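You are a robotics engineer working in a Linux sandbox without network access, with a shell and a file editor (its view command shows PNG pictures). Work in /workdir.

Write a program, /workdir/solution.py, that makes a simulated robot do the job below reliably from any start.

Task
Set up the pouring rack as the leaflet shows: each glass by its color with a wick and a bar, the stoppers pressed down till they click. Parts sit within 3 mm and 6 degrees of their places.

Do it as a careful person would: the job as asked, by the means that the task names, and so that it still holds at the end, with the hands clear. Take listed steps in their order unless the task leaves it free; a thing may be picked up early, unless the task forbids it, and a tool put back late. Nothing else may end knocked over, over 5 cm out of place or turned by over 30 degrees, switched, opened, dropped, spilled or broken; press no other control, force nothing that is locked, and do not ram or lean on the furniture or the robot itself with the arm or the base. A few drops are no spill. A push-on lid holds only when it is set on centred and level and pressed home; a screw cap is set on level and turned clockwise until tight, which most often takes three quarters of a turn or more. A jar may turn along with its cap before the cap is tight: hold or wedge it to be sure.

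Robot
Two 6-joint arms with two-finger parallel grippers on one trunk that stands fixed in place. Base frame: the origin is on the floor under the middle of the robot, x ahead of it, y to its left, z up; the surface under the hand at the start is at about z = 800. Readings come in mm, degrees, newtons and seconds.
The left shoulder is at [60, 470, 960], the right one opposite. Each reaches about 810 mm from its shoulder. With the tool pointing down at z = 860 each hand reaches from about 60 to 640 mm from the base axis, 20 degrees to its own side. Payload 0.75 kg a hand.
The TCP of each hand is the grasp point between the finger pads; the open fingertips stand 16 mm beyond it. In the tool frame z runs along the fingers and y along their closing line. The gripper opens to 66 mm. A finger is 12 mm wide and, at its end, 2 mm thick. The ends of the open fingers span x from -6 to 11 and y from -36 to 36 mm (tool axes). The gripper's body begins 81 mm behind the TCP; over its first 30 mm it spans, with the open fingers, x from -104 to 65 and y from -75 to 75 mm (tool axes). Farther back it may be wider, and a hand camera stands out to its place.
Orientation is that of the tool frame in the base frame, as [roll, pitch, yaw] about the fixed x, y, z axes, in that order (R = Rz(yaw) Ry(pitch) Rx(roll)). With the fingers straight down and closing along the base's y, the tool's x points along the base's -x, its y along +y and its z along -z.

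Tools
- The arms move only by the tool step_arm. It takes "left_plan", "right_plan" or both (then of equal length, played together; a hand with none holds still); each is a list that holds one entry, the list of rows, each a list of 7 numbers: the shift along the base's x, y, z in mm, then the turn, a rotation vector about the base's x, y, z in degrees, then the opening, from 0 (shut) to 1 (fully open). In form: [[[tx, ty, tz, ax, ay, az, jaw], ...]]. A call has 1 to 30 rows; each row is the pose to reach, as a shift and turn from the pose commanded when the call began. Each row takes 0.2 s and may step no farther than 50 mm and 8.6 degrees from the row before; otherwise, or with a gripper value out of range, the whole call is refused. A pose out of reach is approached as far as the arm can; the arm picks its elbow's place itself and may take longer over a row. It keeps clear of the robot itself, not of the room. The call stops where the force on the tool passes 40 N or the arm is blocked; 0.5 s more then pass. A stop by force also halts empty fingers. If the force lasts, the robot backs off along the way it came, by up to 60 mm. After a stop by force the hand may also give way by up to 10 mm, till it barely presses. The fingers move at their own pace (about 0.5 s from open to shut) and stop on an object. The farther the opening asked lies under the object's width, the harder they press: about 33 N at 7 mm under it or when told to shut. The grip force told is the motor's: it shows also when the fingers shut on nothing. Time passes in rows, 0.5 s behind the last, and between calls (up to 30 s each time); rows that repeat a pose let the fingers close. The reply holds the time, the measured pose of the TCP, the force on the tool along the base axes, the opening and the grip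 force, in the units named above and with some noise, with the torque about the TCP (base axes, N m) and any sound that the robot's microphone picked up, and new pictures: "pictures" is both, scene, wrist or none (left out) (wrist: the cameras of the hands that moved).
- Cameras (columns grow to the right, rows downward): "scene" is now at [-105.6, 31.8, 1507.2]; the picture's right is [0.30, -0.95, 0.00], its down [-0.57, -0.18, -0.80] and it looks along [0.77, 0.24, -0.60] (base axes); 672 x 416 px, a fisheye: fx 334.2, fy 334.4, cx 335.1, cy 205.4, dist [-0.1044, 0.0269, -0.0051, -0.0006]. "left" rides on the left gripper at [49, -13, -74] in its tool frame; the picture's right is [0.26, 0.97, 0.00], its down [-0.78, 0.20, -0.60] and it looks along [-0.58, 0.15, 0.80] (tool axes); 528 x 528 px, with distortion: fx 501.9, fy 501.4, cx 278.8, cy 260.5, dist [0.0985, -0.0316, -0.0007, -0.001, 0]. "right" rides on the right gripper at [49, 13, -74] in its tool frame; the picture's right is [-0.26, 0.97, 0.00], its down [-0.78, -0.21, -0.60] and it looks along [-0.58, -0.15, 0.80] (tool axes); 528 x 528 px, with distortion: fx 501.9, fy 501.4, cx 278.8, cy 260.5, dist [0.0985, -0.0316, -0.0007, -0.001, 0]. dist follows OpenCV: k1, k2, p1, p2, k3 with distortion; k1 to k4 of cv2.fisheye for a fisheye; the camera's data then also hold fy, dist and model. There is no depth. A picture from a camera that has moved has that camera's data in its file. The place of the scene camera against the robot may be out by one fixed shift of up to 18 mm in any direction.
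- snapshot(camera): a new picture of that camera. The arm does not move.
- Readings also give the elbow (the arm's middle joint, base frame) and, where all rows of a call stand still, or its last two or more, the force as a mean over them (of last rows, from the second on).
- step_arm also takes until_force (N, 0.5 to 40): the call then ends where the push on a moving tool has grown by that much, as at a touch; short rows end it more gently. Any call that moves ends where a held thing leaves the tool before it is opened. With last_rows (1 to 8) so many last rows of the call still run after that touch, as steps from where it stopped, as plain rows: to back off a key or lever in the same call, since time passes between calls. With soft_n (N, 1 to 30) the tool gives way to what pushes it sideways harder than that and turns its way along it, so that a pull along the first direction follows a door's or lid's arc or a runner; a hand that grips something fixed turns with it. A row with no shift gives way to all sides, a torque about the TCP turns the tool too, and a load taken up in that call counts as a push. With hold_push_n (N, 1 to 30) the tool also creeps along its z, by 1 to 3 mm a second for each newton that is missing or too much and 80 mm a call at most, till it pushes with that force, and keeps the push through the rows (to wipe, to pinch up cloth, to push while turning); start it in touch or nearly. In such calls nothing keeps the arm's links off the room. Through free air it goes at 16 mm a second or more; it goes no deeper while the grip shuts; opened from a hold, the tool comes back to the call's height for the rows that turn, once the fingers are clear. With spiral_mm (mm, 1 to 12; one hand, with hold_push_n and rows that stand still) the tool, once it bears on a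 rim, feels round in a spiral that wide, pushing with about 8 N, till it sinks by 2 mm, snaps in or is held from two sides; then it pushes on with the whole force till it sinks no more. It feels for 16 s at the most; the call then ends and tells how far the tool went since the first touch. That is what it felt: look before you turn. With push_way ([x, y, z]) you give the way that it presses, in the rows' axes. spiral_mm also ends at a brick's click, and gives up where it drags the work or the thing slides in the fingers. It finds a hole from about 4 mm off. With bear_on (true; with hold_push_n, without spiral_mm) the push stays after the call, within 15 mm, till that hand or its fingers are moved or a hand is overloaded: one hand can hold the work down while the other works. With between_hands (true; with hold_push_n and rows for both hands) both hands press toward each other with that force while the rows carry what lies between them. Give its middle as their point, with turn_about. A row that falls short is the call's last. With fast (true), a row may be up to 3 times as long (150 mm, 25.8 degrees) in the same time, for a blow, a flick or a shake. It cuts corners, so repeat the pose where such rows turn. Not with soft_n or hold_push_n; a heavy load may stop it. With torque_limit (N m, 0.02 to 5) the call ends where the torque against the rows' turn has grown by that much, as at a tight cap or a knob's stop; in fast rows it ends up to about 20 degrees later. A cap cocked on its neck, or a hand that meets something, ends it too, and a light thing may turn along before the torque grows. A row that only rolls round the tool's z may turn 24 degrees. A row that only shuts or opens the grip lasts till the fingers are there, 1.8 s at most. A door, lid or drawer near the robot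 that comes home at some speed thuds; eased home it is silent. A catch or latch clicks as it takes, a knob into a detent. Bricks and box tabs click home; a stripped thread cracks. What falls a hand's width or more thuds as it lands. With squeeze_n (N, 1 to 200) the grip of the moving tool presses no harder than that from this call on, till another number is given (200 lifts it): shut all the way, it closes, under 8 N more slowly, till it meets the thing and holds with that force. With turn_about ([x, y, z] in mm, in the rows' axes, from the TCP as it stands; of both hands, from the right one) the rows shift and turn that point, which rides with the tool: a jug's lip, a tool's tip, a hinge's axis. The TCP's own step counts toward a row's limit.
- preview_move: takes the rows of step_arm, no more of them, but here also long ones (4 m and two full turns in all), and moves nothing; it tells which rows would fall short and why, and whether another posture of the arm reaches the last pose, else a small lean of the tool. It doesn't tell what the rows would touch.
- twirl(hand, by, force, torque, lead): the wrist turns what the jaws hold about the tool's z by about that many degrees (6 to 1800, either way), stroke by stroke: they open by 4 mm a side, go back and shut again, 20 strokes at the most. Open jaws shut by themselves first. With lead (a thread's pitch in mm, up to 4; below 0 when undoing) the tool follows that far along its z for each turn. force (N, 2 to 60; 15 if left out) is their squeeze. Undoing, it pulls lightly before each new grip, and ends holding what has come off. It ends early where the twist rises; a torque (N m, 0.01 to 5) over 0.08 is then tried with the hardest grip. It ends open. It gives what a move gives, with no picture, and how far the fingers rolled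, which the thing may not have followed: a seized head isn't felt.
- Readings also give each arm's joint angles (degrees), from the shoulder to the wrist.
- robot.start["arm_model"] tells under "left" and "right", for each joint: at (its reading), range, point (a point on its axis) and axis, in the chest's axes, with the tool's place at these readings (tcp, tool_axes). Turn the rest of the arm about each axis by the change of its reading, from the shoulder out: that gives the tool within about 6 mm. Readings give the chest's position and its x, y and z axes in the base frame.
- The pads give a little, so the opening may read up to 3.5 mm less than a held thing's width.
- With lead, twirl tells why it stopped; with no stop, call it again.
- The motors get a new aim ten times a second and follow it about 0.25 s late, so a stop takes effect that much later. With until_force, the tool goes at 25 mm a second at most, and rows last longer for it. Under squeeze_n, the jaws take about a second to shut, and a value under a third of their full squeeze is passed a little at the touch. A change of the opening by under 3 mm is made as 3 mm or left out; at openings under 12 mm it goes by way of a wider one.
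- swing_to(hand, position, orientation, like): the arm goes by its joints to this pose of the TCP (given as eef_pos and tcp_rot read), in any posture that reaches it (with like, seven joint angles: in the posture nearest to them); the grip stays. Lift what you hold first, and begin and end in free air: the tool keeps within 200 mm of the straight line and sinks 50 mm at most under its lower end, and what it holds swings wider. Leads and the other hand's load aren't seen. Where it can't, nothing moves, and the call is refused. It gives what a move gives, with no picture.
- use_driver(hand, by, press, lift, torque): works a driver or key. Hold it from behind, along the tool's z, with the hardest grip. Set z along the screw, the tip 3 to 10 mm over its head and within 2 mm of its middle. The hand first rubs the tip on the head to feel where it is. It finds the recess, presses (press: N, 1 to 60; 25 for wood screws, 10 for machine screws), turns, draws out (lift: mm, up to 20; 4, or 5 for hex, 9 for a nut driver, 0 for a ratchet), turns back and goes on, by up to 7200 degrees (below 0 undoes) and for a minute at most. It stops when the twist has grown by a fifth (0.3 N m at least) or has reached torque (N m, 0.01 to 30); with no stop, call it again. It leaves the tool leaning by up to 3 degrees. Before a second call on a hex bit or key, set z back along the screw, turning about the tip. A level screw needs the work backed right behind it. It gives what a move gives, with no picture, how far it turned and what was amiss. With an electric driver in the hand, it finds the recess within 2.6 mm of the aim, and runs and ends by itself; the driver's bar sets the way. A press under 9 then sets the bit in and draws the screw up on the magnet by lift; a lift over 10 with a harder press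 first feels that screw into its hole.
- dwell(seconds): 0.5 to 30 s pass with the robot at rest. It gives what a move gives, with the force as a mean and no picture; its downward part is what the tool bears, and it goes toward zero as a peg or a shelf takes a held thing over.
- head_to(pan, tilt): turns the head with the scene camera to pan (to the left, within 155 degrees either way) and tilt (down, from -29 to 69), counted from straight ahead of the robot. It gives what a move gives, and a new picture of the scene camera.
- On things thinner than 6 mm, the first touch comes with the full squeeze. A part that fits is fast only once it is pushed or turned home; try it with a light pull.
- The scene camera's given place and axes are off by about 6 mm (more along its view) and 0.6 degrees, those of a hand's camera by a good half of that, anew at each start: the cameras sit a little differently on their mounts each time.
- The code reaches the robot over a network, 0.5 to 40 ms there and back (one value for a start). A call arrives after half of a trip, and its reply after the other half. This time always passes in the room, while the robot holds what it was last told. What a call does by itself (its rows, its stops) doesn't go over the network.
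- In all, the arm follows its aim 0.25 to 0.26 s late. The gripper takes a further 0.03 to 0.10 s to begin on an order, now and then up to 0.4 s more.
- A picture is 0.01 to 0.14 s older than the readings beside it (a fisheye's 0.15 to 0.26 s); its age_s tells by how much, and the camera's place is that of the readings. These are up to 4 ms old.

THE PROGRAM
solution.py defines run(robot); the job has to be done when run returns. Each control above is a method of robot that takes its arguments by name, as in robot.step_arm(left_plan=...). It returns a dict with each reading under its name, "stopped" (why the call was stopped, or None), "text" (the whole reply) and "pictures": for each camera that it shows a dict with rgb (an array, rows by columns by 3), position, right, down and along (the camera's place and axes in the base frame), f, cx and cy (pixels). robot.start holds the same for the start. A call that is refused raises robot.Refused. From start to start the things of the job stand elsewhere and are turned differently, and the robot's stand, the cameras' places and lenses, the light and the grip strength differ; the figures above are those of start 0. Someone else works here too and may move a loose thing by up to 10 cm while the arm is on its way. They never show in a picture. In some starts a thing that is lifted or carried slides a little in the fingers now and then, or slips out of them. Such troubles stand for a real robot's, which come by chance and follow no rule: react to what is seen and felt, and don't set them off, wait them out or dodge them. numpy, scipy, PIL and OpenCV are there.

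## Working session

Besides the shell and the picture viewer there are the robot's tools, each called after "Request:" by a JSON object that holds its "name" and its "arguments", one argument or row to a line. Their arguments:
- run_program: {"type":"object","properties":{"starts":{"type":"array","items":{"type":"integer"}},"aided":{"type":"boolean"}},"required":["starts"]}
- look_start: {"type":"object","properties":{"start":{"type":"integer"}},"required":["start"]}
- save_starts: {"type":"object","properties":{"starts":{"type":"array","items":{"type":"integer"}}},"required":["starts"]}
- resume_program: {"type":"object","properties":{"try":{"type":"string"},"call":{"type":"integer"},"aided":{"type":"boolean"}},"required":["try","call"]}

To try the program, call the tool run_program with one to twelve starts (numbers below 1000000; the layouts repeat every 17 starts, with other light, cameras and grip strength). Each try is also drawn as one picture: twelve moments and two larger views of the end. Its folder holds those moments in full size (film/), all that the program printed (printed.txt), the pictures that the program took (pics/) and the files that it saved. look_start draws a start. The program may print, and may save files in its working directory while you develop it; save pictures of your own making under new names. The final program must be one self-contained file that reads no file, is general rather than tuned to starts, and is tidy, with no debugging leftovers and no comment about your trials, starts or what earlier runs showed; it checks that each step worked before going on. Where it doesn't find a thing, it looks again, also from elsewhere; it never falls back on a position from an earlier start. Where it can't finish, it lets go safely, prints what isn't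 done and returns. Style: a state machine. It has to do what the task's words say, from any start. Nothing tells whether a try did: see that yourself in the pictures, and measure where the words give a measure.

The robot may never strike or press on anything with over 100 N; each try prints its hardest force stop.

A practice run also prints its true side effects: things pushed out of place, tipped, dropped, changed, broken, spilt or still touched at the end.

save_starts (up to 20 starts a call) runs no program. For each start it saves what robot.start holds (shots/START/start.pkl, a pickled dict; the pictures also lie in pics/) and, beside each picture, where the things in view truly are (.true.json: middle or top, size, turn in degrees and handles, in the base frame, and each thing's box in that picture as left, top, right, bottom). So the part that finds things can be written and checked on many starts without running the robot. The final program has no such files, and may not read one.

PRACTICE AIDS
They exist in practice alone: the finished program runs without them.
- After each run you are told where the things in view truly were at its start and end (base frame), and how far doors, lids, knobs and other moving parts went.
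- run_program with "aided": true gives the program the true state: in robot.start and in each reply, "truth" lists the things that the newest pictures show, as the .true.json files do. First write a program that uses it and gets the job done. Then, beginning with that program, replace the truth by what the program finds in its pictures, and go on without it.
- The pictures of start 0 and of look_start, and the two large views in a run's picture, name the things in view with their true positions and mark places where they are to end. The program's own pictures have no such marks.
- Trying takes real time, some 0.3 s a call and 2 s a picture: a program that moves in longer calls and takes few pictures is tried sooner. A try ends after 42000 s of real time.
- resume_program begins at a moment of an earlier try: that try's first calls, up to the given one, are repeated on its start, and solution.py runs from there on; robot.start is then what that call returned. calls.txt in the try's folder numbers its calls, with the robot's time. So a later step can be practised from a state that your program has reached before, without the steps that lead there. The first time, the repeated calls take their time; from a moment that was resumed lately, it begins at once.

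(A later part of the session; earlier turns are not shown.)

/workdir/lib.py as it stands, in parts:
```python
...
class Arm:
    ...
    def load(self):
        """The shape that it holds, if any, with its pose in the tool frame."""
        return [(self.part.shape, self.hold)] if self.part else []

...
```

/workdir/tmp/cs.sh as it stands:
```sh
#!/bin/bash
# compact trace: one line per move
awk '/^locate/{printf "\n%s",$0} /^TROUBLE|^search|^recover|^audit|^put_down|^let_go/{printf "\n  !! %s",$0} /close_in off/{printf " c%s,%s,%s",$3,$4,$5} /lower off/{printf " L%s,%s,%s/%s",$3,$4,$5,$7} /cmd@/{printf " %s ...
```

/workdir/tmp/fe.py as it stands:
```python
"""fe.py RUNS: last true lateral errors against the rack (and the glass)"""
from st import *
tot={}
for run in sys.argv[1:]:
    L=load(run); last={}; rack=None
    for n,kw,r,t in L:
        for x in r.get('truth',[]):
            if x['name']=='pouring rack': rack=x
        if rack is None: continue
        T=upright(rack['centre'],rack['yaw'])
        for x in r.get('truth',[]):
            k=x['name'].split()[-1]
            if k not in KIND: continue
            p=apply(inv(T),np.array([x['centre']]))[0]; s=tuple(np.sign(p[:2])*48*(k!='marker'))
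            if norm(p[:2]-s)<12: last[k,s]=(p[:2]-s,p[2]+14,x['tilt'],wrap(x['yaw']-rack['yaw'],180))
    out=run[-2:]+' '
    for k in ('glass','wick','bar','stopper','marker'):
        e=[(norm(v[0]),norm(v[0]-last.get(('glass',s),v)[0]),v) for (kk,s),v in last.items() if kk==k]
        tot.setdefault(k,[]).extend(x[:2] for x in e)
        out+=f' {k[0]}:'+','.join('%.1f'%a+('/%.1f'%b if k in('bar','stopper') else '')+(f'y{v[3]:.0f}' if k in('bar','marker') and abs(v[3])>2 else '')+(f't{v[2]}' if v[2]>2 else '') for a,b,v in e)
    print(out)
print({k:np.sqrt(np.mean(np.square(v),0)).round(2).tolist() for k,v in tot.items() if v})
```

Request:
{"name": "run_program", "arguments": {
  "starts": [39,45,49,54,55,56,57,58,59,60,61,62],
  "aided": true
}}

```text
start 39: the program ran to its end; ended at 1424 s after 925 calls; force stops 0; side effects: none; picture: runs/029_start39/film.png
truly, at the start (base frame, mm): pouring rack middle [430.0, 20.0, 814.0], turned -90.0 degrees; pink votive glass middle [513.0, 178.0, 841.0], turned -47.0 degrees; votive wick middle [371.0, 427.0, 857.0], turned -87.0 degrees; wick bar middle [460.0, -175.0, 814.0], turned -9.0 degrees; teal votive glass middle [486.0, 448.0, 841.0], turned -152.0 degrees; votive wick middle [375.0, 349.0, 857.0], turned -87.0 degrees; wick bar middle [454.0, -221.0, 814.0], turned -172.0 degrees; yellow votive glass middle [461.0, 280.0, 841.0], turned 151.0 degrees; votive wick middle [380.0, 271.0, 857.0], turned -87.0 degrees; wick bar middle [479.0, -292.0, 814.0], turned -3.0 degrees; purple votive glass middle [470.0, 354.0, 841.0], turned -87.0 degrees; wick bar middle [474.0, -367.0, 814.0], turned 163.0 degrees; scent marker middle [484.0, -106.0, 849.0], turned 124.0 degrees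; wick stopper middle [329.0, -101.0, 807.0], turned 36.0 degrees; wick stopper middle [335.0, -226.0, 815.0], turned 131.0 degrees; wick stopper middle [366.0, -304.0, 815.0], turned -140.0 degrees
truly, at the end (base frame, mm): pouring rack middle [430.0, 20.0, 814.0], turned -90.0 degrees; pink votive glass middle [479.0, 68.0, 849.0], turned -31.0 degrees; wick bar middle [479.0, 68.0, 882.0], turned -90.0 degrees; teal votive glass middle [479.0, -29.0, 849.0], turned 178.0 degrees; wick bar middle [381.0, -28.0, 882.0], turned -90.0 degrees; yellow votive glass middle [383.0, 68.0, 849.0], turned 105.0 degrees; votive wick middle [381.0, -28.0, 871.0], turned 168.0 degrees; wick bar middle [383.0, 68.0, 882.0], turned 90.0 degrees; purple votive glass middle [381.0, -28.0, 849.0], turned 93.0 degrees; votive wick middle [383.0, 68.0, 871.0], turned 19.0 degrees; wick bar middle [479.0, -29.0, 882.0], turned -90.0 degrees; scent marker middle [430.0, 21.0, 865.0], turned 91.0 degrees; glass board middle [428.0, 313.0, 804.0], turned -87.0 degrees; bar board middle [434.0, -295.0, 810.0], turned -93.0 degrees
The rack is set up.
calls 926 cpu 101 MB 193

start 45: the program ran to its end; ended at 1478 s after 940 calls; force stops 0; side effects: none; picture: runs/029_start45/film.png
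truly, at the start (base frame, mm): pouring rack middle [401.0, -38.0, 814.0], turned -93.0 degrees; pink votive glass middle [479.0, 115.0, 841.0], turned 13.0 degrees; votive wick middle [367.0, 358.0, 857.0], turned -86.0 degrees; wick bar middle [484.0, -201.0, 814.0], turned -1.0 degrees; teal votive glass middle [433.0, 392.0, 841.0], turned -17.0 degrees; votive wick middle [372.0, 281.0, 857.0], turned -86.0 degrees; wick bar middle [458.0, -279.0, 814.0], turned -8.0 degrees; yellow votive glass middle [473.0, 210.0, 841.0], turned -86.0 degrees; votive wick middle [378.0, 203.0, 857.0], turned -86.0 degrees; wick bar middle [481.0, -321.0, 814.0], turned -1.0 degrees; purple votive glass middle [461.0, 281.0, 841.0], turned -76.0 degrees; votive wick middle [384.0, 125.0, 857.0], turned -86.0 degrees; wick bar middle [480.0, -381.0, 814.0], turned -1.0 degrees; scent marker middle [321.0, -271.0, 849.0], turned 126.0 degrees; wick stopper middle [345.0, -222.0, 815.0], turned 70.0 degrees; wick stopper middle [320.0, -317.0, 807.0], turned -169.0 degrees
truly, at the end (base frame, mm): pouring rack middle [401.0, -38.0, 814.0], turned -93.0 degrees; pink votive glass middle [451.0, 8.0, 849.0], turned 56.0 degrees; votive wick middle [351.0, -83.0, 871.0], turned 143.0 degrees; wick bar middle [447.0, -88.0, 882.0], turned 88.0 degrees; teal votive glass middle [448.0, -89.0, 849.0], turned 126.0 degrees; votive wick middle [354.0, 12.0, 871.0], turned -161.0 degrees; wick bar middle [354.0, 13.0, 882.0], turned -92.0 degrees; yellow votive glass middle [355.0, 13.0, 849.0], turned 15.0 degrees; wick bar middle [352.0, -83.0, 882.0], turned -92.0 degrees; purple votive glass middle [351.0, -83.0, 849.0], turned 84.0 degrees; wick bar middle [451.0, 9.0, 882.0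], turned 87.0 degrees; scent marker middle [401.0, -38.0, 866.0], turned 88.0 degrees; bar board middle [436.0, -325.0, 810.0], turned -91.0 degrees; glass board middle [425.0, 245.0, 804.0], turned -86.0 degrees
The rack is set up.
calls 941 cpu 114 MB 194

start 49: the program ran to its end; ended at 1403 s after 918 calls; force stops 0; side effects: none; picture: runs/029_start49/film.png
truly, at the start (base frame, mm): pouring rack middle [430.0, -30.0, 814.0], turned -90.0 degrees; pink votive glass middle [492.0, 130.0, 841.0], turned -155.0 degrees; votive wick middle [362.0, 388.0, 857.0], turned -90.0 degrees; wick bar middle [482.0, -170.0, 811.0], turned 144.0 degrees; teal votive glass middle [457.0, 389.0, 841.0], turned -90.0 degrees; votive wick middle [362.0, 310.0, 857.0], turned -90.0 degrees; wick bar middle [475.0, -255.0, 814.0], turned 0.0 degrees; yellow votive glass middle [509.0, 239.0, 841.0], turned 6.0 degrees; votive wick middle [363.0, 232.0, 857.0], turned -90.0 degrees; wick bar middle [509.0, -323.0, 814.0], turned -149.0 degrees; purple votive glass middle [431.0, 263.0, 841.0], turned 2.0 degrees; votive wick middle [363.0, 154.0, 857.0], turned -90.0 degrees; wick bar middle [475.0, -375.0, 814.0], turned 0.0 degrees; scent marker middle [409.0, -182.0, 857.0], turned -37.0 degrees; wick stopper middle [402.0, -230.0, 815.0], turned -67.0 degrees; wick stopper middle [317.0, -333.0, 807.0], turned -90.0 degrees
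truly, at the end (base frame, mm): pouring rack middle [430.0, -30.0, 814.0], turned -90.0 degrees; pink votive glass middle [478.0, 17.0, 849.0], turned -111.0 degrees; votive wick middle [478.0, -78.0, 871.0], turned 92.0 degrees; wick bar middle [382.0, 18.0, 882.0], turned 91.0 degrees; teal votive glass middle [479.0, -78.0, 849.0], turned 75.0 degrees; votive wick middle [381.0, -79.0, 871.0], turned 121.0 degrees; wick bar middle [381.0, -78.0, 882.0], turned -89.0 degrees; yellow votive glass middle [382.0, 18.0, 849.0], turned 96.0 degrees; wick bar middle [478.0, 18.0, 882.0], turned -90.0 degrees; purple votive glass middle [381.0, -79.0, 849.0], turned 152.0 degrees; votive wick middle [382.0, 18.0, 871.0], turned -164.0 degrees; wick bar middle [478.0, -78.0, 882.0], turned 91.0 degrees; scent marker middle [430.0, -30.0, 865.0], turned 90.0 degrees; bar board middle [430.0, -320.0, 810.0], turned -90.0 degrees; glass board middle [413.0, 271.0, 804.0], turned -90.0 degrees
The rack is set up.
calls 919 cpu 129 MB 195

start 54: the program ran to its end; ended at 4058 s after 1587 calls; force stops 0; side effects: none; picture: runs/029_start54/film.png
truly, at the start (base frame, mm): pouring rack middle [374.0, 25.0, 814.0], turned -87.0 degrees; pink votive glass middle [480.0, 199.0, 841.0], turned 107.0 degrees; votive wick middle [323.0, 426.0, 857.0], turned -88.0 degrees; wick bar middle [418.0, -123.0, 811.0], turned 124.0 degrees; teal votive glass middle [449.0, 442.0, 841.0], turned 109.0 degrees; votive wick middle [326.0, 348.0, 857.0], turned -88.0 degrees; wick bar middle [425.0, -205.0, 814.0], turned 0.0 degrees; yellow votive glass middle [424.0, 275.0, 841.0], turned -88.0 degrees; votive wick middle [329.0, 271.0, 857.0], turned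 -88.0 degrees; wick bar middle [425.0, -265.0, 814.0], turned 0.0 degrees; purple votive glass middle [452.0, 362.0, 841.0], turned -91.0 degrees; votive wick middle [333.0, 193.0, 857.0], turned -88.0 degrees; wick bar middle [453.0, -343.0, 814.0], turned -168.0 degrees; scent marker middle [352.0, -158.0, 857.0], turned 132.0 degrees; wick stopper middle [322.0, -116.0, 815.0], turned -90.0 degrees; wick stopper middle [289.0, -200.0, 815.0], turned 86.0 degrees
truly, at the end (base frame, mm): pouring rack middle [374.0, 25.0, 814.0], turned -87.0 degrees; pink votive glass middle [420.0, 75.0, 849.0], turned -161.0 degrees; wick bar middle [420.0, 74.0, 882.0], turned 92.0 degrees; teal votive glass middle [425.0, -20.0, 849.0], turned 97.0 degrees; votive wick middle [328.0, -27.0, 871.0], turned 20.0 degrees; wick bar middle [426.0, -20.0, 882.0], turned -87.0 degrees; yellow votive glass middle [325.0, 70.0, 849.0], turned 49.0 degrees; wick bar middle [328.0, -27.0, 882.0], turned -88.0 degrees; purple votive glass middle [328.0, -27.0, 849.0], turned -140.0 degrees; votive wick middle [325.0, 70.0, 871.0], turned -130.0 degrees; wick bar middle [325.0, 70.0, 882.0], turned -87.0 degrees; scent marker middle [352.0, -158.0, 857.0], turned 133.0 degrees; wick stopper middle [328.0, -27.0, 896.0], turned -169.0 degrees; wick stopper middle [325.0, 70.0, 896.0], turned 161.0 degrees; wick stopper middle [310.0, -440.0, 810.0], turned -103.0 degrees; glass board middle [378.0, 312.0, 804.0], turned -88.0 degrees
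carry: the left arm stopped: stopped in row 5 (left hand): the held thing left the tool; the commanded pose is now the measured one
Not done: stopper of the pink seat, marker
calls 1588 cpu 1193 MB 237

start 55: the program ran to its end; ended at 1612 s after 1009 calls; force stops 0; side effects: none; picture: runs/029_start55/film.png
truly, at the start (base frame, mm): pouring rack middle [430.0, -130.0, 814.0], turned -90.0 degrees; pink votive glass middle [491.0, 39.0, 841.0], turned -77.0 degrees; votive wick middle [357.0, 277.0, 857.0], turned -87.0 degrees; wick bar middle [474.0, -272.0, 811.0], turned -52.0 degrees; teal votive glass middle [502.0, 310.0, 841.0], turned 89.0 degrees; votive wick middle [361.0, 199.0, 857.0], turned -87.0 degrees; wick bar middle [475.0, -355.0, 814.0], turned 0.0 degrees; yellow votive glass middle [459.0, 126.0, 841.0], turned -87.0 degrees; votive wick middle [364.0, 121.0, 857.0], turned -87.0 degrees; wick bar middle [511.0, -424.0, 814.0], turned 137.0 degrees; purple votive glass middle [451.0, 220.0, 841.0], turned -106.0 degrees; votive wick middle [368.0, 43.0, 857.0], turned -87.0 degrees; wick bar middle [475.0, -475.0, 814.0], turned 0.0 degrees; scent marker middle [389.0, -431.0, 857.0], turned -38.0 degrees; wick stopper middle [337.0, -482.0, 815.0], turned 115.0 degrees; glass board middle [412.0, 162.0, 804.0], turned -87.0 degrees
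truly, at the end (base frame, mm): pouring rack middle [430.0, -130.0, 814.0], turned -90.0 degrees; pink votive glass middle [477.0, -81.0, 849.0], turned -107.0 degrees; wick bar middle [476.0, -80.0, 882.0], turned -89.0 degrees; teal votive glass middle [478.0, -179.0, 849.0], turned -150.0 degrees; votive wick middle [377.0, -174.0, 873.0], turned -42.0 degrees; wick bar middle [376.0, -174.0, 884.0], turned 87.0 degrees; yellow votive glass middle [383.0, -81.0, 849.0], turned -102.0 degrees; wick bar middle [478.0, -179.0, 882.0], turned 90.0 degrees; purple votive glass middle [381.0, -177.0, 849.0], turned -95.0 degrees; wick bar middle [382.0, -80.0, 882.0], turned -90.0 degrees; scent marker middle [430.0, -130.0, 865.0], turned -89.0 degrees; bar board middle [430.0, -420.0, 810.0], turned -90.0 degrees; glass board middle [412.0, 162.0, 804.0], turned -87.0 degrees
seat: the teal bar stops 5 mm above its place
The rack is set up.
calls 1010 cpu 123 MB 190

start 56: the program ran to its end; ended at 1524 s after 1034 calls; force stops 0; side effects: none; picture: runs/029_start56/film.png
truly, at the start (base frame, mm): pouring rack middle [430.0, 20.0, 814.0], turned -90.0 degrees; pink votive glass middle [513.0, 178.0, 841.0], turned -47.0 degrees; wick bar middle [460.0, -175.0, 814.0], turned -9.0 degrees; teal votive glass middle [486.0, 448.0, 841.0], turned -152.0 degrees; votive wick middle [375.0, 349.0, 857.0], turned -87.0 degrees; wick bar middle [454.0, -221.0, 814.0], turned -172.0 degrees; yellow votive glass middle [461.0, 280.0, 841.0], turned 151.0 degrees; votive wick middle [380.0, 271.0, 857.0], turned -87.0 degrees; wick bar middle [479.0, -292.0, 814.0], turned -3.0 degrees; purple votive glass middle [470.0, 354.0, 841.0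], turned -87.0 degrees; votive wick middle [384.0, 193.0, 857.0], turned -87.0 degrees; wick bar middle [474.0, -367.0, 814.0], turned 163.0 degrees; scent marker middle [484.0, -106.0, 849.0], turned 124.0 degrees; wick stopper middle [335.0, -226.0, 815.0], turned 131.0 degrees; bar board middle [434.0, -295.0, 810.0], turned -93.0 degrees; glass board middle [428.0, 313.0, 804.0], turned -87.0 degrees
truly, at the end (base frame, mm): pouring rack middle [430.0, 20.0, 814.0], turned -90.0 degrees; pink votive glass middle [479.0, 68.0, 849.0], turned -47.0 degrees; wick bar middle [479.0, 68.0, 882.0], turned 90.0 degrees; teal votive glass middle [478.0, -27.0, 849.0], turned 179.0 degrees; votive wick middle [381.0, -29.0, 871.0], turned -175.0 degrees; wick bar middle [381.0, -29.0, 882.0], turned -90.0 degrees; yellow votive glass middle [382.0, 68.0, 849.0], turned 106.0 degrees; wick bar middle [381.0, 69.0, 882.0], turned 90.0 degrees; purple votive glass middle [382.0, -29.0, 849.0], turned 94.0 degrees; votive wick middle [381.0, 68.0, 871.0], turned -160.0 degrees; wick bar middle [478.0, -26.0, 882.0], turned -90.0 degrees; scent marker middle [431.0, 21.0, 866.0], turned 90.0 degrees; glass board middle [428.0, 313.0, 804.0], turned -87.0 degrees; bar board middle [434.0, -295.0, 810.0], turned -93.0 degrees
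probe: the marker does not come over its place
probe: the marker does not come over its place
The rack is set up.
calls 1035 cpu 103 MB 198

start 57: the program ran to its end; ended at 1453 s after 908 calls; force stops 0; side effects: none; picture: runs/029_start57/film.png
truly, at the start (base frame, mm): pouring rack middle [420.0, -74.0, 814.0], turned 7.0 degrees; pink votive glass middle [481.0, 104.0, 841.0], turned 177.0 degrees; votive wick middle [354.0, 335.0, 857.0], turned -88.0 degrees; wick bar middle [487.0, -213.0, 814.0], turned -10.0 degrees; teal votive glass middle [495.0, 348.0, 841.0], turned 151.0 degrees; votive wick middle [357.0, 257.0, 857.0], turned -88.0 degrees; wick bar middle [509.0, -312.0, 811.0], turned -167.0 degrees; yellow votive glass middle [455.0, 183.0, 841.0], turned -88.0 degrees; votive wick middle [360.0, 179.0, 857.0], turned -88.0 degrees; wick bar middle [472.0, -356.0, 814.0], turned -1.0 degrees; purple votive glass middle [452.0, 261.0, 841.0], turned -88.0 degrees; votive wick middle [364.0, 102.0, 857.0], turned -88.0 degrees; wick bar middle [423.0, -431.0, 814.0], turned -118.0 degrees; scent marker middle [329.0, -327.0, 857.0], turned 64.0 degrees; wick stopper middle [305.0, -241.0, 807.0], turned -147.0 degrees; wick stopper middle [343.0, -280.0, 815.0], turned 42.0 degrees
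truly, at the end (base frame, mm): pouring rack middle [420.0, -74.0, 814.0], turned 7.0 degrees; pink votive glass middle [367.0, -33.0, 849.0], turned -176.0 degrees; wick bar middle [475.0, -115.0, 882.0], turned 8.0 degrees; teal votive glass middle [463.0, -20.0, 849.0], turned 130.0 degrees; wick bar middle [463.0, -20.0, 882.0], turned -172.0 degrees; yellow votive glass middle [380.0, -129.0, 849.0], turned 114.0 degrees; votive wick middle [380.0, -128.0, 871.0], turned 146.0 degrees; wick bar middle [380.0, -129.0, 882.0], turned -173.0 degrees; purple votive glass middle [475.0, -116.0, 849.0], turned -66.0 degrees; wick bar middle [368.0, -33.0, 882.0], turned -174.0 degrees; scent marker middle [421.0, -74.0, 865.0], turned 7.0 degrees; bar board middle [427.0, -361.0, 810.0], turned -91.0 degrees; glass board middle [409.0, 220.0, 804.0], turned -88.0 degrees
The rack is set up.
calls 909 cpu 113 MB 193

start 58: the program ran to its end; ended at 1528 s after 957 calls; force stops 0; side effects: none; picture: runs/029_start58/film.png
truly, at the start (base frame, mm): pouring rack middle [435.0, -130.0, 814.0], turned -91.0 degrees; pink votive glass middle [519.0, 66.0, 841.0], turned 165.0 degrees; votive wick middle [357.0, 313.0, 857.0], turned -84.0 degrees; wick bar middle [475.0, -295.0, 814.0], turned 0.0 degrees; teal votive glass middle [436.0, 326.0, 841.0], turned 56.0 degrees; votive wick middle [366.0, 235.0, 857.0], turned -84.0 degrees; wick bar middle [475.0, -355.0, 814.0], turned 0.0 degrees; yellow votive glass middle [456.0, 147.0, 841.0], turned 170.0 degrees; votive wick middle [375.0, 158.0, 857.0], turned -84.0 degrees; wick bar middle [457.0, -440.0, 814.0], turned 73.0 degrees; purple votive glass middle [460.0, 246.0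, 841.0], turned -84.0 degrees; votive wick middle [383.0, 80.0, 857.0], turned -84.0 degrees; wick bar middle [533.0, -515.0, 811.0], turned -77.0 degrees; scent marker middle [414.0, -549.0, 857.0], turned -127.0 degrees; wick stopper middle [357.0, -248.0, 807.0], turned -169.0 degrees; wick stopper middle [399.0, -361.0, 815.0], turned 57.0 degrees
truly, at the end (base frame, mm): pouring rack middle [435.0, -130.0, 814.0], turned -91.0 degrees; pink votive glass middle [484.0, -83.0, 849.0], turned 120.0 degrees; wick bar middle [388.0, -80.0, 882.0], turned 89.0 degrees; teal votive glass middle [482.0, -179.0, 849.0], turned 146.0 degrees; wick bar middle [386.0, -177.0, 882.0], turned -91.0 degrees; yellow votive glass middle [388.0, -81.0, 849.0], turned -161.0 degrees; votive wick middle [386.0, -177.0, 871.0], turned 145.0 degrees; wick bar middle [484.0, -82.0, 882.0], turned -91.0 degrees; purple votive glass middle [386.0, -177.0, 849.0], turned 65.0 degrees; wick bar middle [482.0, -178.0, 882.0], turned 89.0 degrees; scent marker middle [435.0, -130.0, 866.0], turned 89.0 degrees; bar board middle [429.0, -420.0, 810.0], turned -90.0 degrees; glass board middle [420.0, 202.0, 804.0], turned -84.0 degrees
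The rack is set up.
calls 958 cpu 159 MB 191

start 59: the program ran to its end; ended at 1426 s after 887 calls; force stops 0; side effects: none; picture: runs/029_start59/film.png
truly, at the start (base frame, mm): pouring rack middle [393.0, -27.0, 814.0], turned -88.0 degrees; pink votive glass middle [430.0, 122.0, 841.0], turned -93.0 degrees; votive wick middle [323.0, 381.0, 857.0], turned -94.0 degrees; wick bar middle [430.0, -183.0, 814.0], turned -52.0 degrees; teal votive glass middle [412.0, 431.0, 838.0], turned -149.0 degrees; votive wick middle [318.0, 304.0, 857.0], turned -94.0 degrees; wick bar middle [408.0, -255.0, 814.0], turned 3.0 degrees; yellow votive glass middle [386.0, 230.0, 841.0], turned -93.0 degrees; votive wick middle [313.0, 226.0, 857.0], turned -94.0 degrees; wick bar middle [411.0, -315.0, 814.0], turned 3.0 degrees; purple votive glass middle [413.0, 297.0, 841.0], turned -94.0 degrees; votive wick middle [308.0, 148.0, 857.0], turned -94.0 degrees; wick bar middle [414.0, -375.0, 814.0], turned 3.0 degrees; scent marker middle [461.0, -420.0, 857.0], turned 55.0 degrees; wick stopper middle [342.0, -178.0, 815.0], turned -90.0 degrees; wick stopper middle [335.0, -326.0, 815.0], turned -43.0 degrees
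truly, at the end (base frame, mm): pouring rack middle [393.0, -27.0, 814.0], turned -88.0 degrees; pink votive glass middle [440.0, 22.0, 849.0], turned -91.0 degrees; wick bar middle [344.0, 20.0, 882.0], turned -87.0 degrees; teal votive glass middle [444.0, -74.0, 849.0], turned 40.0 degrees; votive wick middle [348.0, -76.0, 871.0], turned 85.0 degrees; wick bar middle [441.0, 22.0, 882.0], turned 92.0 degrees; yellow votive glass middle [344.0, 20.0, 849.0], turned -165.0 degrees; votive wick middle [343.0, 20.0, 871.0], turned -153.0 degrees; wick bar middle [348.0, -76.0, 882.0], turned 92.0 degrees; purple votive glass middle [348.0, -76.0, 849.0], turned -105.0 degrees; wick bar middle [443.0, -74.0, 882.0], turned 93.0 degrees; scent marker middle [394.0, -27.0, 865.0], turned -87.0 degrees; bar board middle [366.0, -322.0, 810.0], turned -87.0 degrees; glass board middle [365.0, 261.0, 804.0], turned -94.0 degrees
The rack is set up.
calls 888 cpu 115 MB 219

start 60: the program ran to its end; ended at 1466 s after 940 calls; force stops 0; side effects: none; picture: runs/029_start60/film.png
truly, at the start (base frame, mm): pouring rack middle [429.0, -88.0, 814.0], turned -87.0 degrees; pink votive glass middle [507.0, 65.0, 841.0], turned -61.0 degrees; votive wick middle [361.0, 329.0, 857.0], turned -89.0 degrees; wick bar middle [452.0, -243.0, 814.0], turned 19.0 degrees; teal votive glass middle [479.0, 373.0, 841.0], turned 31.0 degrees; votive wick middle [362.0, 251.0, 857.0], turned -89.0 degrees; wick bar middle [475.0, -305.0, 814.0], turned 0.0 degrees; yellow votive glass middle [445.0, 179.0, 841.0], turned 87.0 degrees; votive wick middle [363.0, 173.0, 857.0], turned -89.0 degrees; wick bar middle [475.0, -365.0, 814.0], turned 0.0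 degrees; purple votive glass middle [491.0, 288.0, 841.0], turned 168.0 degrees; votive wick middle [364.0, 95.0, 857.0], turned -89.0 degrees; wick bar middle [486.0, -437.0, 814.0], turned -167.0 degrees; scent marker middle [523.0, -244.0, 857.0], turned 156.0 degrees; wick stopper middle [357.0, -282.0, 815.0], turned -81.0 degrees; wick stopper middle [403.0, -304.0, 815.0], turned -67.0 degrees
truly, at the end (base frame, mm): pouring rack middle [429.0, -88.0, 814.0], turned -87.0 degrees; pink votive glass middle [475.0, -38.0, 849.0], turned -63.0 degrees; wick bar middle [476.0, -37.0, 882.0], turned 93.0 degrees; teal votive glass middle [479.0, -133.0, 849.0], turned -116.0 degrees; votive wick middle [377.0, -43.0, 871.0], turned 155.0 degrees; wick bar middle [479.0, -133.0, 882.0], turned 93.0 degrees; yellow votive glass middle [378.0, -43.0, 849.0], turned 107.0 degrees; wick bar middle [377.0, -43.0, 882.0], turned -88.0 degrees; purple votive glass middle [383.0, -138.0, 849.0], turned 36.0 degrees; wick bar middle [383.0, -137.0, 882.0], turned 93.0 degrees; scent marker middle [429.0, -89.0, 866.0], turned 93.0 degrees; bar board middle [430.0, -369.0, 810.0], turned -90.0 degrees; glass board middle [413.0, 213.0, 804.0], turned -89.0 degrees
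The rack is set up.
calls 941 cpu 106 MB 191

start 61: the program ran to its end; ended at 1911 s after 1082 calls; force stops 0; side effects: none; picture: runs/029_start61/film.png
truly, at the start (base frame, mm): pouring rack middle [434.0, -18.0, 814.0], turned -86.0 degrees; pink votive glass middle [433.0, 167.0, 841.0], turned -102.0 degrees; votive wick middle [375.0, 412.0, 857.0], turned -94.0 degrees; wick bar middle [515.0, -202.0, 814.0], turned -125.0 degrees; teal votive glass middle [516.0, 414.0, 841.0], turned -154.0 degrees; votive wick middle [369.0, 335.0, 857.0], turned -94.0 degrees; wick bar middle [475.0, -255.0, 814.0], turned 0.0 degrees; yellow votive glass middle [489.0, 258.0, 841.0], turned -12.0 degrees; votive wick middle [363.0, 257.0, 857.0], turned -94.0 degrees; wick bar middle [475.0, -315.0, 814.0], turned 0.0 degrees; purple votive glass middle [464.0, 328.0, 841.0], turned -94.0 degrees; votive wick middle [358.0, 179.0, 857.0], turned -94.0 degrees; wick bar middle [511.0, -365.0, 814.0], turned -31.0 degrees; scent marker middle [446.0, -185.0, 857.0], turned -96.0 degrees; wick stopper middle [358.0, -148.0, 807.0], turned 90.0 degrees; wick stopper middle [391.0, -245.0, 815.0], turned 42.0 degrees
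truly, at the end (base frame, mm): pouring rack middle [433.0, -19.0, 814.0], turned -86.0 degrees; pink votive glass middle [479.0, 32.0, 849.0], turned 123.0 degrees; wick bar middle [479.0, 32.0, 882.0], turned -87.0 degrees; teal votive glass middle [485.0, -63.0, 849.0], turned -179.0 degrees; votive wick middle [388.0, -70.0, 871.0], turned 122.0 degrees; wick bar middle [387.0, -69.0, 882.0], turned -86.0 degrees; yellow votive glass middle [382.0, 27.0, 849.0], turned -84.0 degrees; votive wick middle [382.0, 27.0, 871.0], turned -167.0 degrees; wick bar middle [382.0, 27.0, 882.0], turned 94.0 degrees; purple votive glass middle [388.0, -70.0, 849.0], turned 120.0 degrees; wick bar middle [484.0, -62.0, 882.0], turned 94.0 degrees; scent marker middle [434.0, -18.0, 865.0], turned -86.0 degrees; wick stopper middle [388.0, -70.0, 896.0], turned 124.0 degrees; bar board middle [430.0, -320.0, 810.0], turned -90.0 degrees; glass board middle [416.0, 292.0, 804.0], turned -94.0 degrees
verify: the marker is off by 6.7 mm and 8.9 degrees
The rack is set up.
calls 1083 cpu 237 MB 198

start 62: the program ran to its end; ended at 1449 s after 923 calls; force stops 0; side effects: none; picture: runs/029_start62/film.png
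truly, at the start (base frame, mm): pouring rack middle [401.0, -38.0, 814.0], turned -93.0 degrees; pink votive glass middle [479.0, 115.0, 841.0], turned 13.0 degrees; votive wick middle [367.0, 358.0, 857.0], turned -86.0 degrees; wick bar middle [484.0, -201.0, 814.0], turned -1.0 degrees; teal votive glass middle [433.0, 393.0, 841.0], turned -17.0 degrees; votive wick middle [372.0, 281.0, 857.0], turned -86.0 degrees; wick bar middle [458.0, -279.0, 814.0], turned -8.0 degrees; yellow votive glass middle [473.0, 210.0, 841.0], turned -86.0 degrees; votive wick middle [378.0, 203.0, 857.0], turned -86.0 degrees; wick bar middle [482.0, -321.0, 814.0], turned -1.0 degrees; purple votive glass middle [461.0, 281.0, 841.0], turned -76.0 degrees; votive wick middle [384.0, 125.0, 857.0], turned -86.0 degrees; wick bar middle [480.0, -381.0, 814.0], turned -1.0 degrees; scent marker middle [321.0, -271.0, 849.0], turned 126.0 degrees; wick stopper middle [345.0, -222.0, 815.0], turned 70.0 degrees; wick stopper middle [320.0, -317.0, 807.0], turned -169.0 degrees
truly, at the end (base frame, mm): pouring rack middle [401.0, -38.0, 814.0], turned -93.0 degrees; pink votive glass middle [451.0, 7.0, 849.0], turned 58.0 degrees; votive wick middle [350.0, -83.0, 871.0], turned 141.0 degrees; wick bar middle [447.0, -88.0, 882.0], turned 87.0 degrees; teal votive glass middle [447.0, -89.0, 849.0], turned 122.0 degrees; wick bar middle [355.0, 13.0, 882.0], turned 88.0 degrees; yellow votive glass middle [355.0, 13.0, 849.0], turned 17.0 degrees; votive wick middle [355.0, 13.0, 871.0], turned -179.0 degrees; wick bar middle [350.0, -83.0, 882.0], turned -92.0 degrees; purple votive glass middle [350.0, -83.0, 849.0], turned 86.0 degrees; wick bar middle [450.0, 7.0, 882.0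], turned 87.0 degrees; scent marker middle [401.0, -38.0, 865.0], turned 88.0 degrees; bar board middle [436.0, -325.0, 810.0], turned -91.0 degrees; glass board middle [425.0, 246.0, 804.0], turned -86.0 degrees
pick: the fingers touch something on their way to the yellow bar
probe: the marker does not come over its place
The rack is set up.
calls 924 cpu 100 MB 183
```

```bash
cd /workdir/tmp; bash cs.sh ../runs/029_start55 | tail -16; python3 fe.py 029_start{39,45,49,54,55,56,57,58,59,60,61,62}; cat t2.py
```

```text
@375 yellow wick left w3 lean 24 to wick c0.2,-0.5,0.1 c1.0,-3.4,0.4 c1.4,0.6,0.1 L0.4,1.6,-2.4/1.9 V0.76/0.70:-0.2,0.1,0.9,0.1,0.2,-0.0
@420 teal wick right w3 lean 12 to wick c-0.4,0.3,-1.0 c-0.5,0.7,-0.1 L-1.1,0.2,-0.7/2.7 V0.84/0.76:0.4,-0.2,-0.6,-0.1,-0.2,-0.0
@457 purple wick left w3 lean 24 to 340.  40. 808. c0.3,-0.3,-0.4 c-0.1,0.5,-0.1 L-0.2,0.3,-1.6/1.9
@484 purple wick right w3 lean 12 to wick c0.4,0.2,-1.1 c0.7,-0.5,0.1 L0.3,-0.7,-0.5/-0.2 V0.90/0.85:-0.5,0.6,0.3,0.1,-0.1,0.0
@521 purple bar right w11 lean 0 to bar c-0.2,-0.0,1.0 c0.0,0.8,0.7 L0.2,-0.3,-0.3/0.3 c0.7,0.3,0.8 L-0.9,-1.4,-0.6/0.4 c-0.2,0.1,0.3 L0.1,0.5,0.3/-0.4 V0.91/0.89:-0.2,-0.2,-0.4,-0.7,-1.2,-0.3
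@567 teal bar right w11 lean 0 to bar c-0.2,-0.3,-0.2 c0.6,-0.2,0.7 L0.7,0.0,0.4/-0.2 c0.9,1.5,1.3 L0.1,0.4,-3.9/3.6
  !! TROUBLE seat 604 the teal bar stops 5 mm above its place
  !! recover@604 c0.4,0.8,1.2 L-1.1,-0.2,-0.4/1.6 c-0.3,-0.1,0.2 L0.5,-0.0,0.8/-0.1 V0.85/0.81:-0.6,-0.2,-0.8,-0.2,-1.5,0.4
@634 yellow bar right w11 lean 0 tilt 2.0 to bar c0.0,0.4,1.2 c-0.4,-0.6,0.0 L0.0,-0.3,-0.2/-0.1 c0.5,-0.9,-0.1 L0.8,-1.1,0.3/0.1 V0.83/0.77:-0.9,0.8,-0.0,0.3,-0.9,-0.2
@676 pink bar right w11 lean 24 tilt 8.0 to bar c0.2,-0.0,0.5 c0.8,-0.4,0.8 L0.4,-1.1,0.9/0.1 c-0.5,0.9,1.2 L-1.8,-0.2,-0.6/0.6 c0.3,1.0,0.9 L-1.4,0.3,-0.9/0.7 c-0.1,-0.4,1.2 L0.7,-0.4,-0.5/0.2 V0.86/0.85:-0.9,0.4,-0.8,-0.7,-1.8,0.4
@726 purple stopper right w16 lean 24 to stopper c-0.6,-0.9,-0.1 c-0.3,-0.6,-0.1 L1.2,0.3,-0.4/-0.2 c0.0,-0.2,0.7 L0.1,-0.3,-1.0/1.2 snap15.96 V0.73/0.69:-0.8,-0.5,1.7,0.9,0.1,0.0
@774 teal stopper right w16 lean 12 to stopper c-0.1,-0.1,1.3 c-0.8,0.2,-0.2 L1.0,-0.4,0.0/-0.2 c-0.2,0.7,0.6 L-0.3,0.6,-1.0/0.9 snap18.62 V0.72/0.68:0.3,-0.6,0.7,0.2,-0.0,-0.0
@825 yellow stopper right w16 lean -15 to stopper c-0.0,-1.5,0.7 c-1.7,1.4,1.7 c0.5,-0.7,-0.9 L0.3,-1.3,-0.4/0.2 c0.3,0.4,0.2 L0.3,-0.0,-1.5/2.0 snap12.97 V0.72/0.71:-0.5,1.1,0.8,-0.2,-0.1,-0.0
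@875 pink stopper right w16 lean -90 tilt 88.0 to  445. -285.  816. c0.1,-1.1,0.5 c0.5,-1.2,0.2 L0.3,-1.3,0.3/1.1
@899 pink stopper right w16 lean 42 tilt 90.0 to stopper c-0.3,0.3,-0.2 c-0.6,0.3,1.3 L-0.4,0.2,-0.7/0.6 c-0.0,-0.8,0.3 L0.5,-1.3,-1.1/0.6 snap15.23 V0.76/0.74:-0.7,0.6,1.4,-0.0,-0.1,0.0
@949 marker right w34 lean 12 to marker c1.0,-0.1,1.4 c0.2,0.3,-0.2 L-0.1,-0.6,-0.7/-0.0 L0.2,0.0,-6.6/3.3 c-0.5,0.4,-0.4 c0.1,1.1,1.6 c0.2,-0.8,0.2 L0.5,-1.0,0.2/-0.2 L0.5,-0.2,-0.1/0.1 V0.80/0.79:0.4,-0.3,-0.6,-0.7,0.0,0.7
39  g:1.4,1.0,1.0,1.0 w:1.4,1.0,1.0,1.0 b:1.4/0.0,1.0/0.0,1.0/0.0,1.0/0.0 s:1.0/0.0,1.4/0.0,1.0/0.0,1.0/0.0 m:1.0
45  g:0.7,0.8,1.7,0.6 w:0.8,1.6,1.6,0.6 b:0.7/1.4,1.7/1.0,1.5/1.0,1.6/1.0 s:1.6/1.0,0.8/1.0,1.6/1.4,0.6/0.0 m:0.0
49  g:1.0,1.0,0.0,1.4 w:0.0,0.0,0.0,1.4 b:1.0/1.0,0.0/1.0,0.0/0.0,0.0/1.0 s:0.0/0.0,0.0/1.0,0.0/1.0,1.4/0.0 m:0.0
54  g:0.7,1.7,1.5,0.7 w:1.6,2.1,1.7,1.5 b:1.7/0.0,1.6/1.0,1.6/1.0,1.5/0.0 s:1.6/1.0,1.5/0.0,1.7/0.0 m:
55  g:1.4,1.4,1.4,1.0 w:2.2,1.0,1.0,6.4t6 b:7.2/5.8y-3t6,1.0/0.0,2.0/1.4,2.8/1.4 s:8.5/7.1t6,1.0/0.0,1.0/1.0,2.2/1.0 m:0.0
56  g:1.0,1.0,1.0,0.0 w:2.0,0.0,1.4,1.0 b:2.0/1.0,1.4/1.4,1.4/1.0,1.0/0.0 s:2.0/1.0,0.0/1.0,1.0/1.0,1.4/1.0 m:1.4
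57  g:1.3,1.5,0.9,2.3 w:1.3,2.5,0.9,1.9 b:2.3/0.0,1.7/1.0,1.7/1.0,1.3/0.0 s:0.9/0.0,1.9/1.0,2.5/1.0,1.3/0.0 m:1.0
58  g:0.2,0.2,0.2,0.2 w:1.2,1.2,0.8,0.2 b:0.2/0.0,1.2/1.0,0.9/1.0,0.8/1.0 s:1.2/1.0,1.2/1.0,0.2/0.0,0.8/1.0 m:0.0
59  g:1.0,1.5,1.4,1.0 w:1.0,0.8,0.8,1.4 b:1.8/1.0,1.4/0.0,1.0/0.0,0.8/1.0 s:1.4/0.0,0.8/1.0,0.8/1.0,1.0/0.0 m:1.0
60  g:0.7,0.7,0.7,0.6 w:0.8,1.5,1.6,1.6 b:0.6/0.0,1.6/1.0,1.6/1.0,1.7/1.4 s:1.6/1.0,0.8/1.0,1.5/1.0,1.6/1.0 m:1.0
61  g:1.5,0.9,1.5,0.5 w:1.5,1.7,1.5,0.5 b:1.5/0.0,1.6/1.4,1.9/1.4,1.5/0.0 s:1.5/0.0,1.5/0.0,1.7/1.0,0.5/0.0 m:1.4
62  g:0.6,0.8,0.8,0.7 w:1.5,0.8,0.7,0.7 b:0.7/1.0,0.8/0.0,0.7/0.0,1.5/1.0 s:0.7/0.0,0.7/1.0,0.8/0.0,1.5/1.0 m:0.0
{'glass': [1.08, 0.0], 'wick': [1.58, 1.06], 'bar': [1.73, 1.2], 'stopper': [1.77, 1.28], 'marker': [0.85, 0.0]}
"""t2.py RUN name a b: truth relative to the rack at each look"""
from st import *
L=load(sys.argv[1]); rack=[x for x in L[0][2]['truth'] if x['name']=='pouring rack'][0]; last=None
for i,(n,kw,r,t) in enumerate(L):
    if 'truth' in r and int(sys.argv[3])<=i<=int(sys.argv[4]):
        for x in r['truth']:
            if sys.argv[2] in x['name']:
                o=(np.array(x['centre'])-[*rack['centre'][:2],0]).tolist(),x.get('tilt'),x.get('yaw')
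                if o!=last and norm(o[0][:2])<100: print(i,t,*o)
                last=o
```

```bash
cd /workdir/tmp; bash cs.sh ../runs/029_start54 | tail -22 | cut -c1-260; grep -n "^search\|^audit\|TROUBLE\|cpu" ../runs/029_start54/trace.txt
```

```text
@1389 pink stopper right w16 lean 52 tilt 97.0 to stopper
@1395 pink stopper right w16 lean 42 tilt 88.0 to stopper
  !! search@1402
@1415 pink stopper right w16 lean 35 tilt 6.0 to stopper
@1421 pink stopper right w16 lean 35 tilt 14.0 to stopper
  !! search@1426
@1439 pink stopper right w16 lean 35 tilt 6.0 to stopper
  !! search@1443
@1455 pink stopper right w16 lean 42 tilt 95.0 to stopper
  !! search@1459
@1472 pink stopper right w16 lean 52 tilt 98.0 to stopper
  !! search@1478
@1491 pink stopper right w16 lean 42 tilt 95.0 to stopper
  !! search@1497
@1510 pink stopper right w16 lean 42 tilt 95.0 to stopper
  !! search@1516
@1529 pink stopper right w16 lean 42 tilt 93.0 to stopper
  !! search@1535
@1548 pink stopper right w16 lean 42 tilt 94.0 to stopper
  !! search@1554
@1567 pink stopper right w16 lean 42 tilt 94.0 to stopper
  !! search@1573
5:   cpu 52
39:TROUBLE carry 174 the left arm stopped: stopped in row 5 (left hand): the held thing left the tool; the commanded pose is now the measured one
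42:audit@176
54:search@188
408:   cpu 10
504:search@819
505:   cpu 17
625:   cpu 9
627:search@835
628:   cpu 18
794:   cpu 12
796:search@854
797:   cpu 13
849:   cpu 10
945:search@877
946:   cpu 16
1044:search@897
1045:   cpu 13
1165:   cpu 9
1376:   cpu 16
1378:search@922
1379:   cpu 13
1500:search@939
1501:   cpu 15
1644:   cpu 9
1646:search@958
1647:   cpu 12
1813:   cpu 9
1815:search@977
1816:   cpu 15
1959:   cpu 10
1961:search@996
1962:   cpu 19
2082:   cpu 10
2084:search@1015
2085:   cpu 18
2228:   cpu 12
2230:search@1034
2231:   cpu 19
2374:   cpu 10
2376:search@1053
2377:   cpu 16
2497:   cpu 10
2499:search@1072
2500:   cpu 18
2643:   cpu 11
2645:search@1091
2646:   cpu 18
2789:   cpu 9
2791:search@1110
2792:   cpu 15
2890:search@1129
2891:   cpu 16
3034:   cpu 10
3036:search@1148
3037:   cpu 12
3134:search@1165
3135:   cpu 11
3233:search@1181
3234:   cpu 16
3332:   cpu 11
3428:search@1204
3429:   cpu 15
3549:   cpu 9
3551:search@1224
3552:   cpu 15
3695:   cpu 10
3697:search@1243
3698:   cpu 17
3841:   cpu 11
3843:search@1262
3844:   cpu 15
3987:   cpu 11
3989:search@1281
3990:   cpu 15
4133:   cpu 11
4135:search@1300
4136:   cpu 17
4256:   cpu 9
4258:search@1319
4259:   cpu 15
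4379:   cpu 9
4381:search@1338
4382:   cpu 17
4503:search@1357
4504:   cpu 13
4625:search@1376
4626:   cpu 15
4795:   cpu 8
4797:search@1402
4798:   cpu 15
4966:   cpu 10
4968:search@1426
4969:   cpu 13
5066:search@1443
5067:   cpu 13
5165:search@1459
5166:   cpu 12
5286:   cpu 8
5288:search@1478
5289:   cpu 20
5432:   cpu 10
5434:search@1497
5435:   cpu 19
5578:   cpu 10
5580:search@1516
5581:   cpu 16
5724:   cpu 11
5726:search@1535
5727:   cpu 21
5847:   cpu 9
5849:search@1554
5850:   cpu 19
5993:   cpu 12
5995:search@1573
5996:   cpu 18
```

```bash
cd /workdir/tmp; export OMP_NUM_THREADS=1 OPENBLAS_NUM_THREADS=1; cat > t3.py <<'E'
"""t3.py RUN name sx sy a b: truth of the part nearest a seat (base offsets from the rack)"""
from st import *
L=load(sys.argv[1]); rack=[x for x in L[0][2]['truth'] if x['name']=='pouring rack'][0]; last={}
seat=np.array([float(sys.argv[3]),float(sys.argv[4])])
for i,(n,kw,r,t) in enumerate(L):
    if 'truth' in r and int(sys.argv[5])<=i<=int(sys.argv[6]):
        for x in r['truth']:
            for name in sys.argv[2].split(','):
                if x['name'].endswith(name):
                    o=(np.array(x['centre'])-[*(rack['centre'][:2]+seat),0]).astype(int).tolist(),x.get('tilt'),x.get('yaw')
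                    if norm(o[0][:2])<25:
                        if o[:2]!=last.get(name): print(i,t,name,*o)
                        last[name]=o[:2]
E
python3 t3.py 029_start55 wick,bar,stopper -48 -48 545 1010 | head -70; sed -n '/^locate@726/,/^locate@774/p' ../runs/029_start55/trace.txt
```

```text
545 thread wick [0, 0, 871] 0 -20.0
545 thread bar [0, -1, 925] 2 90.0
547 thread bar [1, 1, 921] 2 90.0
548 thread bar [0, 1, 919] 2 90.0
549 thread bar [0, 0, 915] 2 90.0
550 slide wick [1, 0, 872] 1 -20.0
550 slide bar [1, -2, 897] 1 90.0
551 slide bar [1, -1, 893] 1 90.0
552 slide bar [1, -1, 890] 1 90.0
553 slide bar [0, 0, 888] 1 90.0
554 slide wick [1, 1, 872] 0 -20.0
554 slide bar [1, 1, 884] 1 90.0
555 slide wick [0, 1, 872] 0 -20.0
555 slide bar [0, 1, 897] 1 90.0
556 slide wick [1, 0, 872] 0 -20.0
556 slide bar [1, 0, 894] 1 90.0
557 slide bar [1, 0, 891] 1 90.0
558 slide bar [1, 0, 888] 1 90.0
559 slide bar [1, 0, 886] 1 90.0
560 slide bar [1, -1, 883] 1 90.0
561 release wick [0, 0, 872] 0 -20.0
561 release bar [1, -1, 882] 0 90.0
747 thread stopper [5, 0, 962] 1 119.0
748 thread stopper [2, -2, 945] 1 118.0
749 thread stopper [0, 0, 937] 0 118.0
750 thread stopper [1, 0, 933] 0 119.0
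751 thread stopper [1, 1, 932] 1 119.0
753 thread stopper [1, 1, 928] 0 119.0
754 thread stopper [0, 0, 925] 0 119.0
755 thread bar [0, 0, 882] 0 90.0
755 thread stopper [0, 0, 921] 0 119.0
756 slide wick [1, 1, 872] 1 -20.0
756 slide bar [1, 0, 882] 0 90.0
756 slide stopper [2, 1, 907] 0 119.0
757 slide wick [0, 0, 871] 0 -20.0
757 slide stopper [1, 0, 902] 0 119.0
758 slide wick [0, 0, 872] 0 -20.0
758 slide stopper [1, 0, 898] 0 119.0
759 slide wick [0, 0, 871] 0 -20.0
759 slide stopper [1, 0, 897] 0 119.0
763 seat wick [1, 0, 871] 0 -20.0
763 seat stopper [1, 0, 896] 1 119.0
765 seat wick [0, 0, 871] 0 -19.0
765 seat stopper [1, 0, 895] 0 123.0
766 seat stopper [0, 0, 895] 0 123.0
767 seat stopper [0, -1, 896] 0 123.0
768 release stopper [0, 0, 896] 0 123.0
883 pick wick [-8, 2, 872] 8 -17.0
883 pick bar [-9, 2, 882] 0 102.0
884 pick wick [-9, 2, 873] 8 -30.0
884 pick bar [-10, 2, 882] 1 96.0
886 pick wick [-6, 2, 872] 5 -41.0
886 pick bar [-7, 3, 882] 0 88.0
888 pick wick [-5, 4, 874] 6 -42.0
888 pick bar [-6, 4, 884] 6 87.0
890 insert wick [-5, 4, 873] 6 -42.0
903 locate stopper [-6, 6, 898] 6 100.0
locate@726 purple stopper right w16 lean 24 from [ 341. -467.  815.] tilt 1.0 to stopper of the purple seat
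     fit stopper 2 0.86/0.86 [0.7 -0.2 -0.2 -0.2 0.4 -0.0]
pick@731
     fit stopper 1 0.95/0.95 [-0.2 0.1 -0.0 -0.3 -0.1 0.0]
   close_in off [-0.6 -0.9 -0.1] rot [-0.0 -0.5 0.2] F 1.72 q [-20.  13. 127.  29.  57.  43.]
   hold@741 [-0.5 0.1 -0.6 -0.0 0.1 -0.0] w 12.3 
carry@741
   hold@744 [-0.5 0.1 -0.6 -0.0 0.1 -0.0] w 12.3 
   hold@746 [-0.5 0.0 -0.6 -0.0 0.2 -0.0] w 12.3 
     fit glass 2 0.93/0.93 [0.1 0.2 -0.9 0.2 -0.1 0.0]
     fit wick 2 0.82/0.79 [0.2 0.2 -0.6 0.1 0.4 -0.0]
thread@746
   close_in off [-0.3 -0.6 -0.1] rot [0.2 -0.3 -0.0] F 2.22 q [ 29.  13. 100.  30.  63.  98.]
   hold@752 [-0.5 0.1 -0.6 0.0 0.1 0.0] w 12.3 
   lower off [1.2 0.3 -0.4] dF -0.2
slide@755
   close_in off [0.0 -0.2 0.7] rot [-0.0 0.3 0.3] F 2.3 q [ 29.  16. 103.  32.  59.  95.]
   lower off [0.1 -0.3 -1.0] dF 1.2
seat@760
   cmd@765 snap F 15.96
release@767
verify@769
     fit stopper 2 0.73/0.69 [-0.8 -0.5 1.7 0.9 0.1 0.0]
     fit stopper 2 0.75/0.73 [-0.8 -0.5 1.1 0.4 -0.2 -0.0]
choose@774
locate@774 teal stopper right w16 lean 12 from [ 319. -323.  808.] tilt 1.0 to stopper of the teal seat
```

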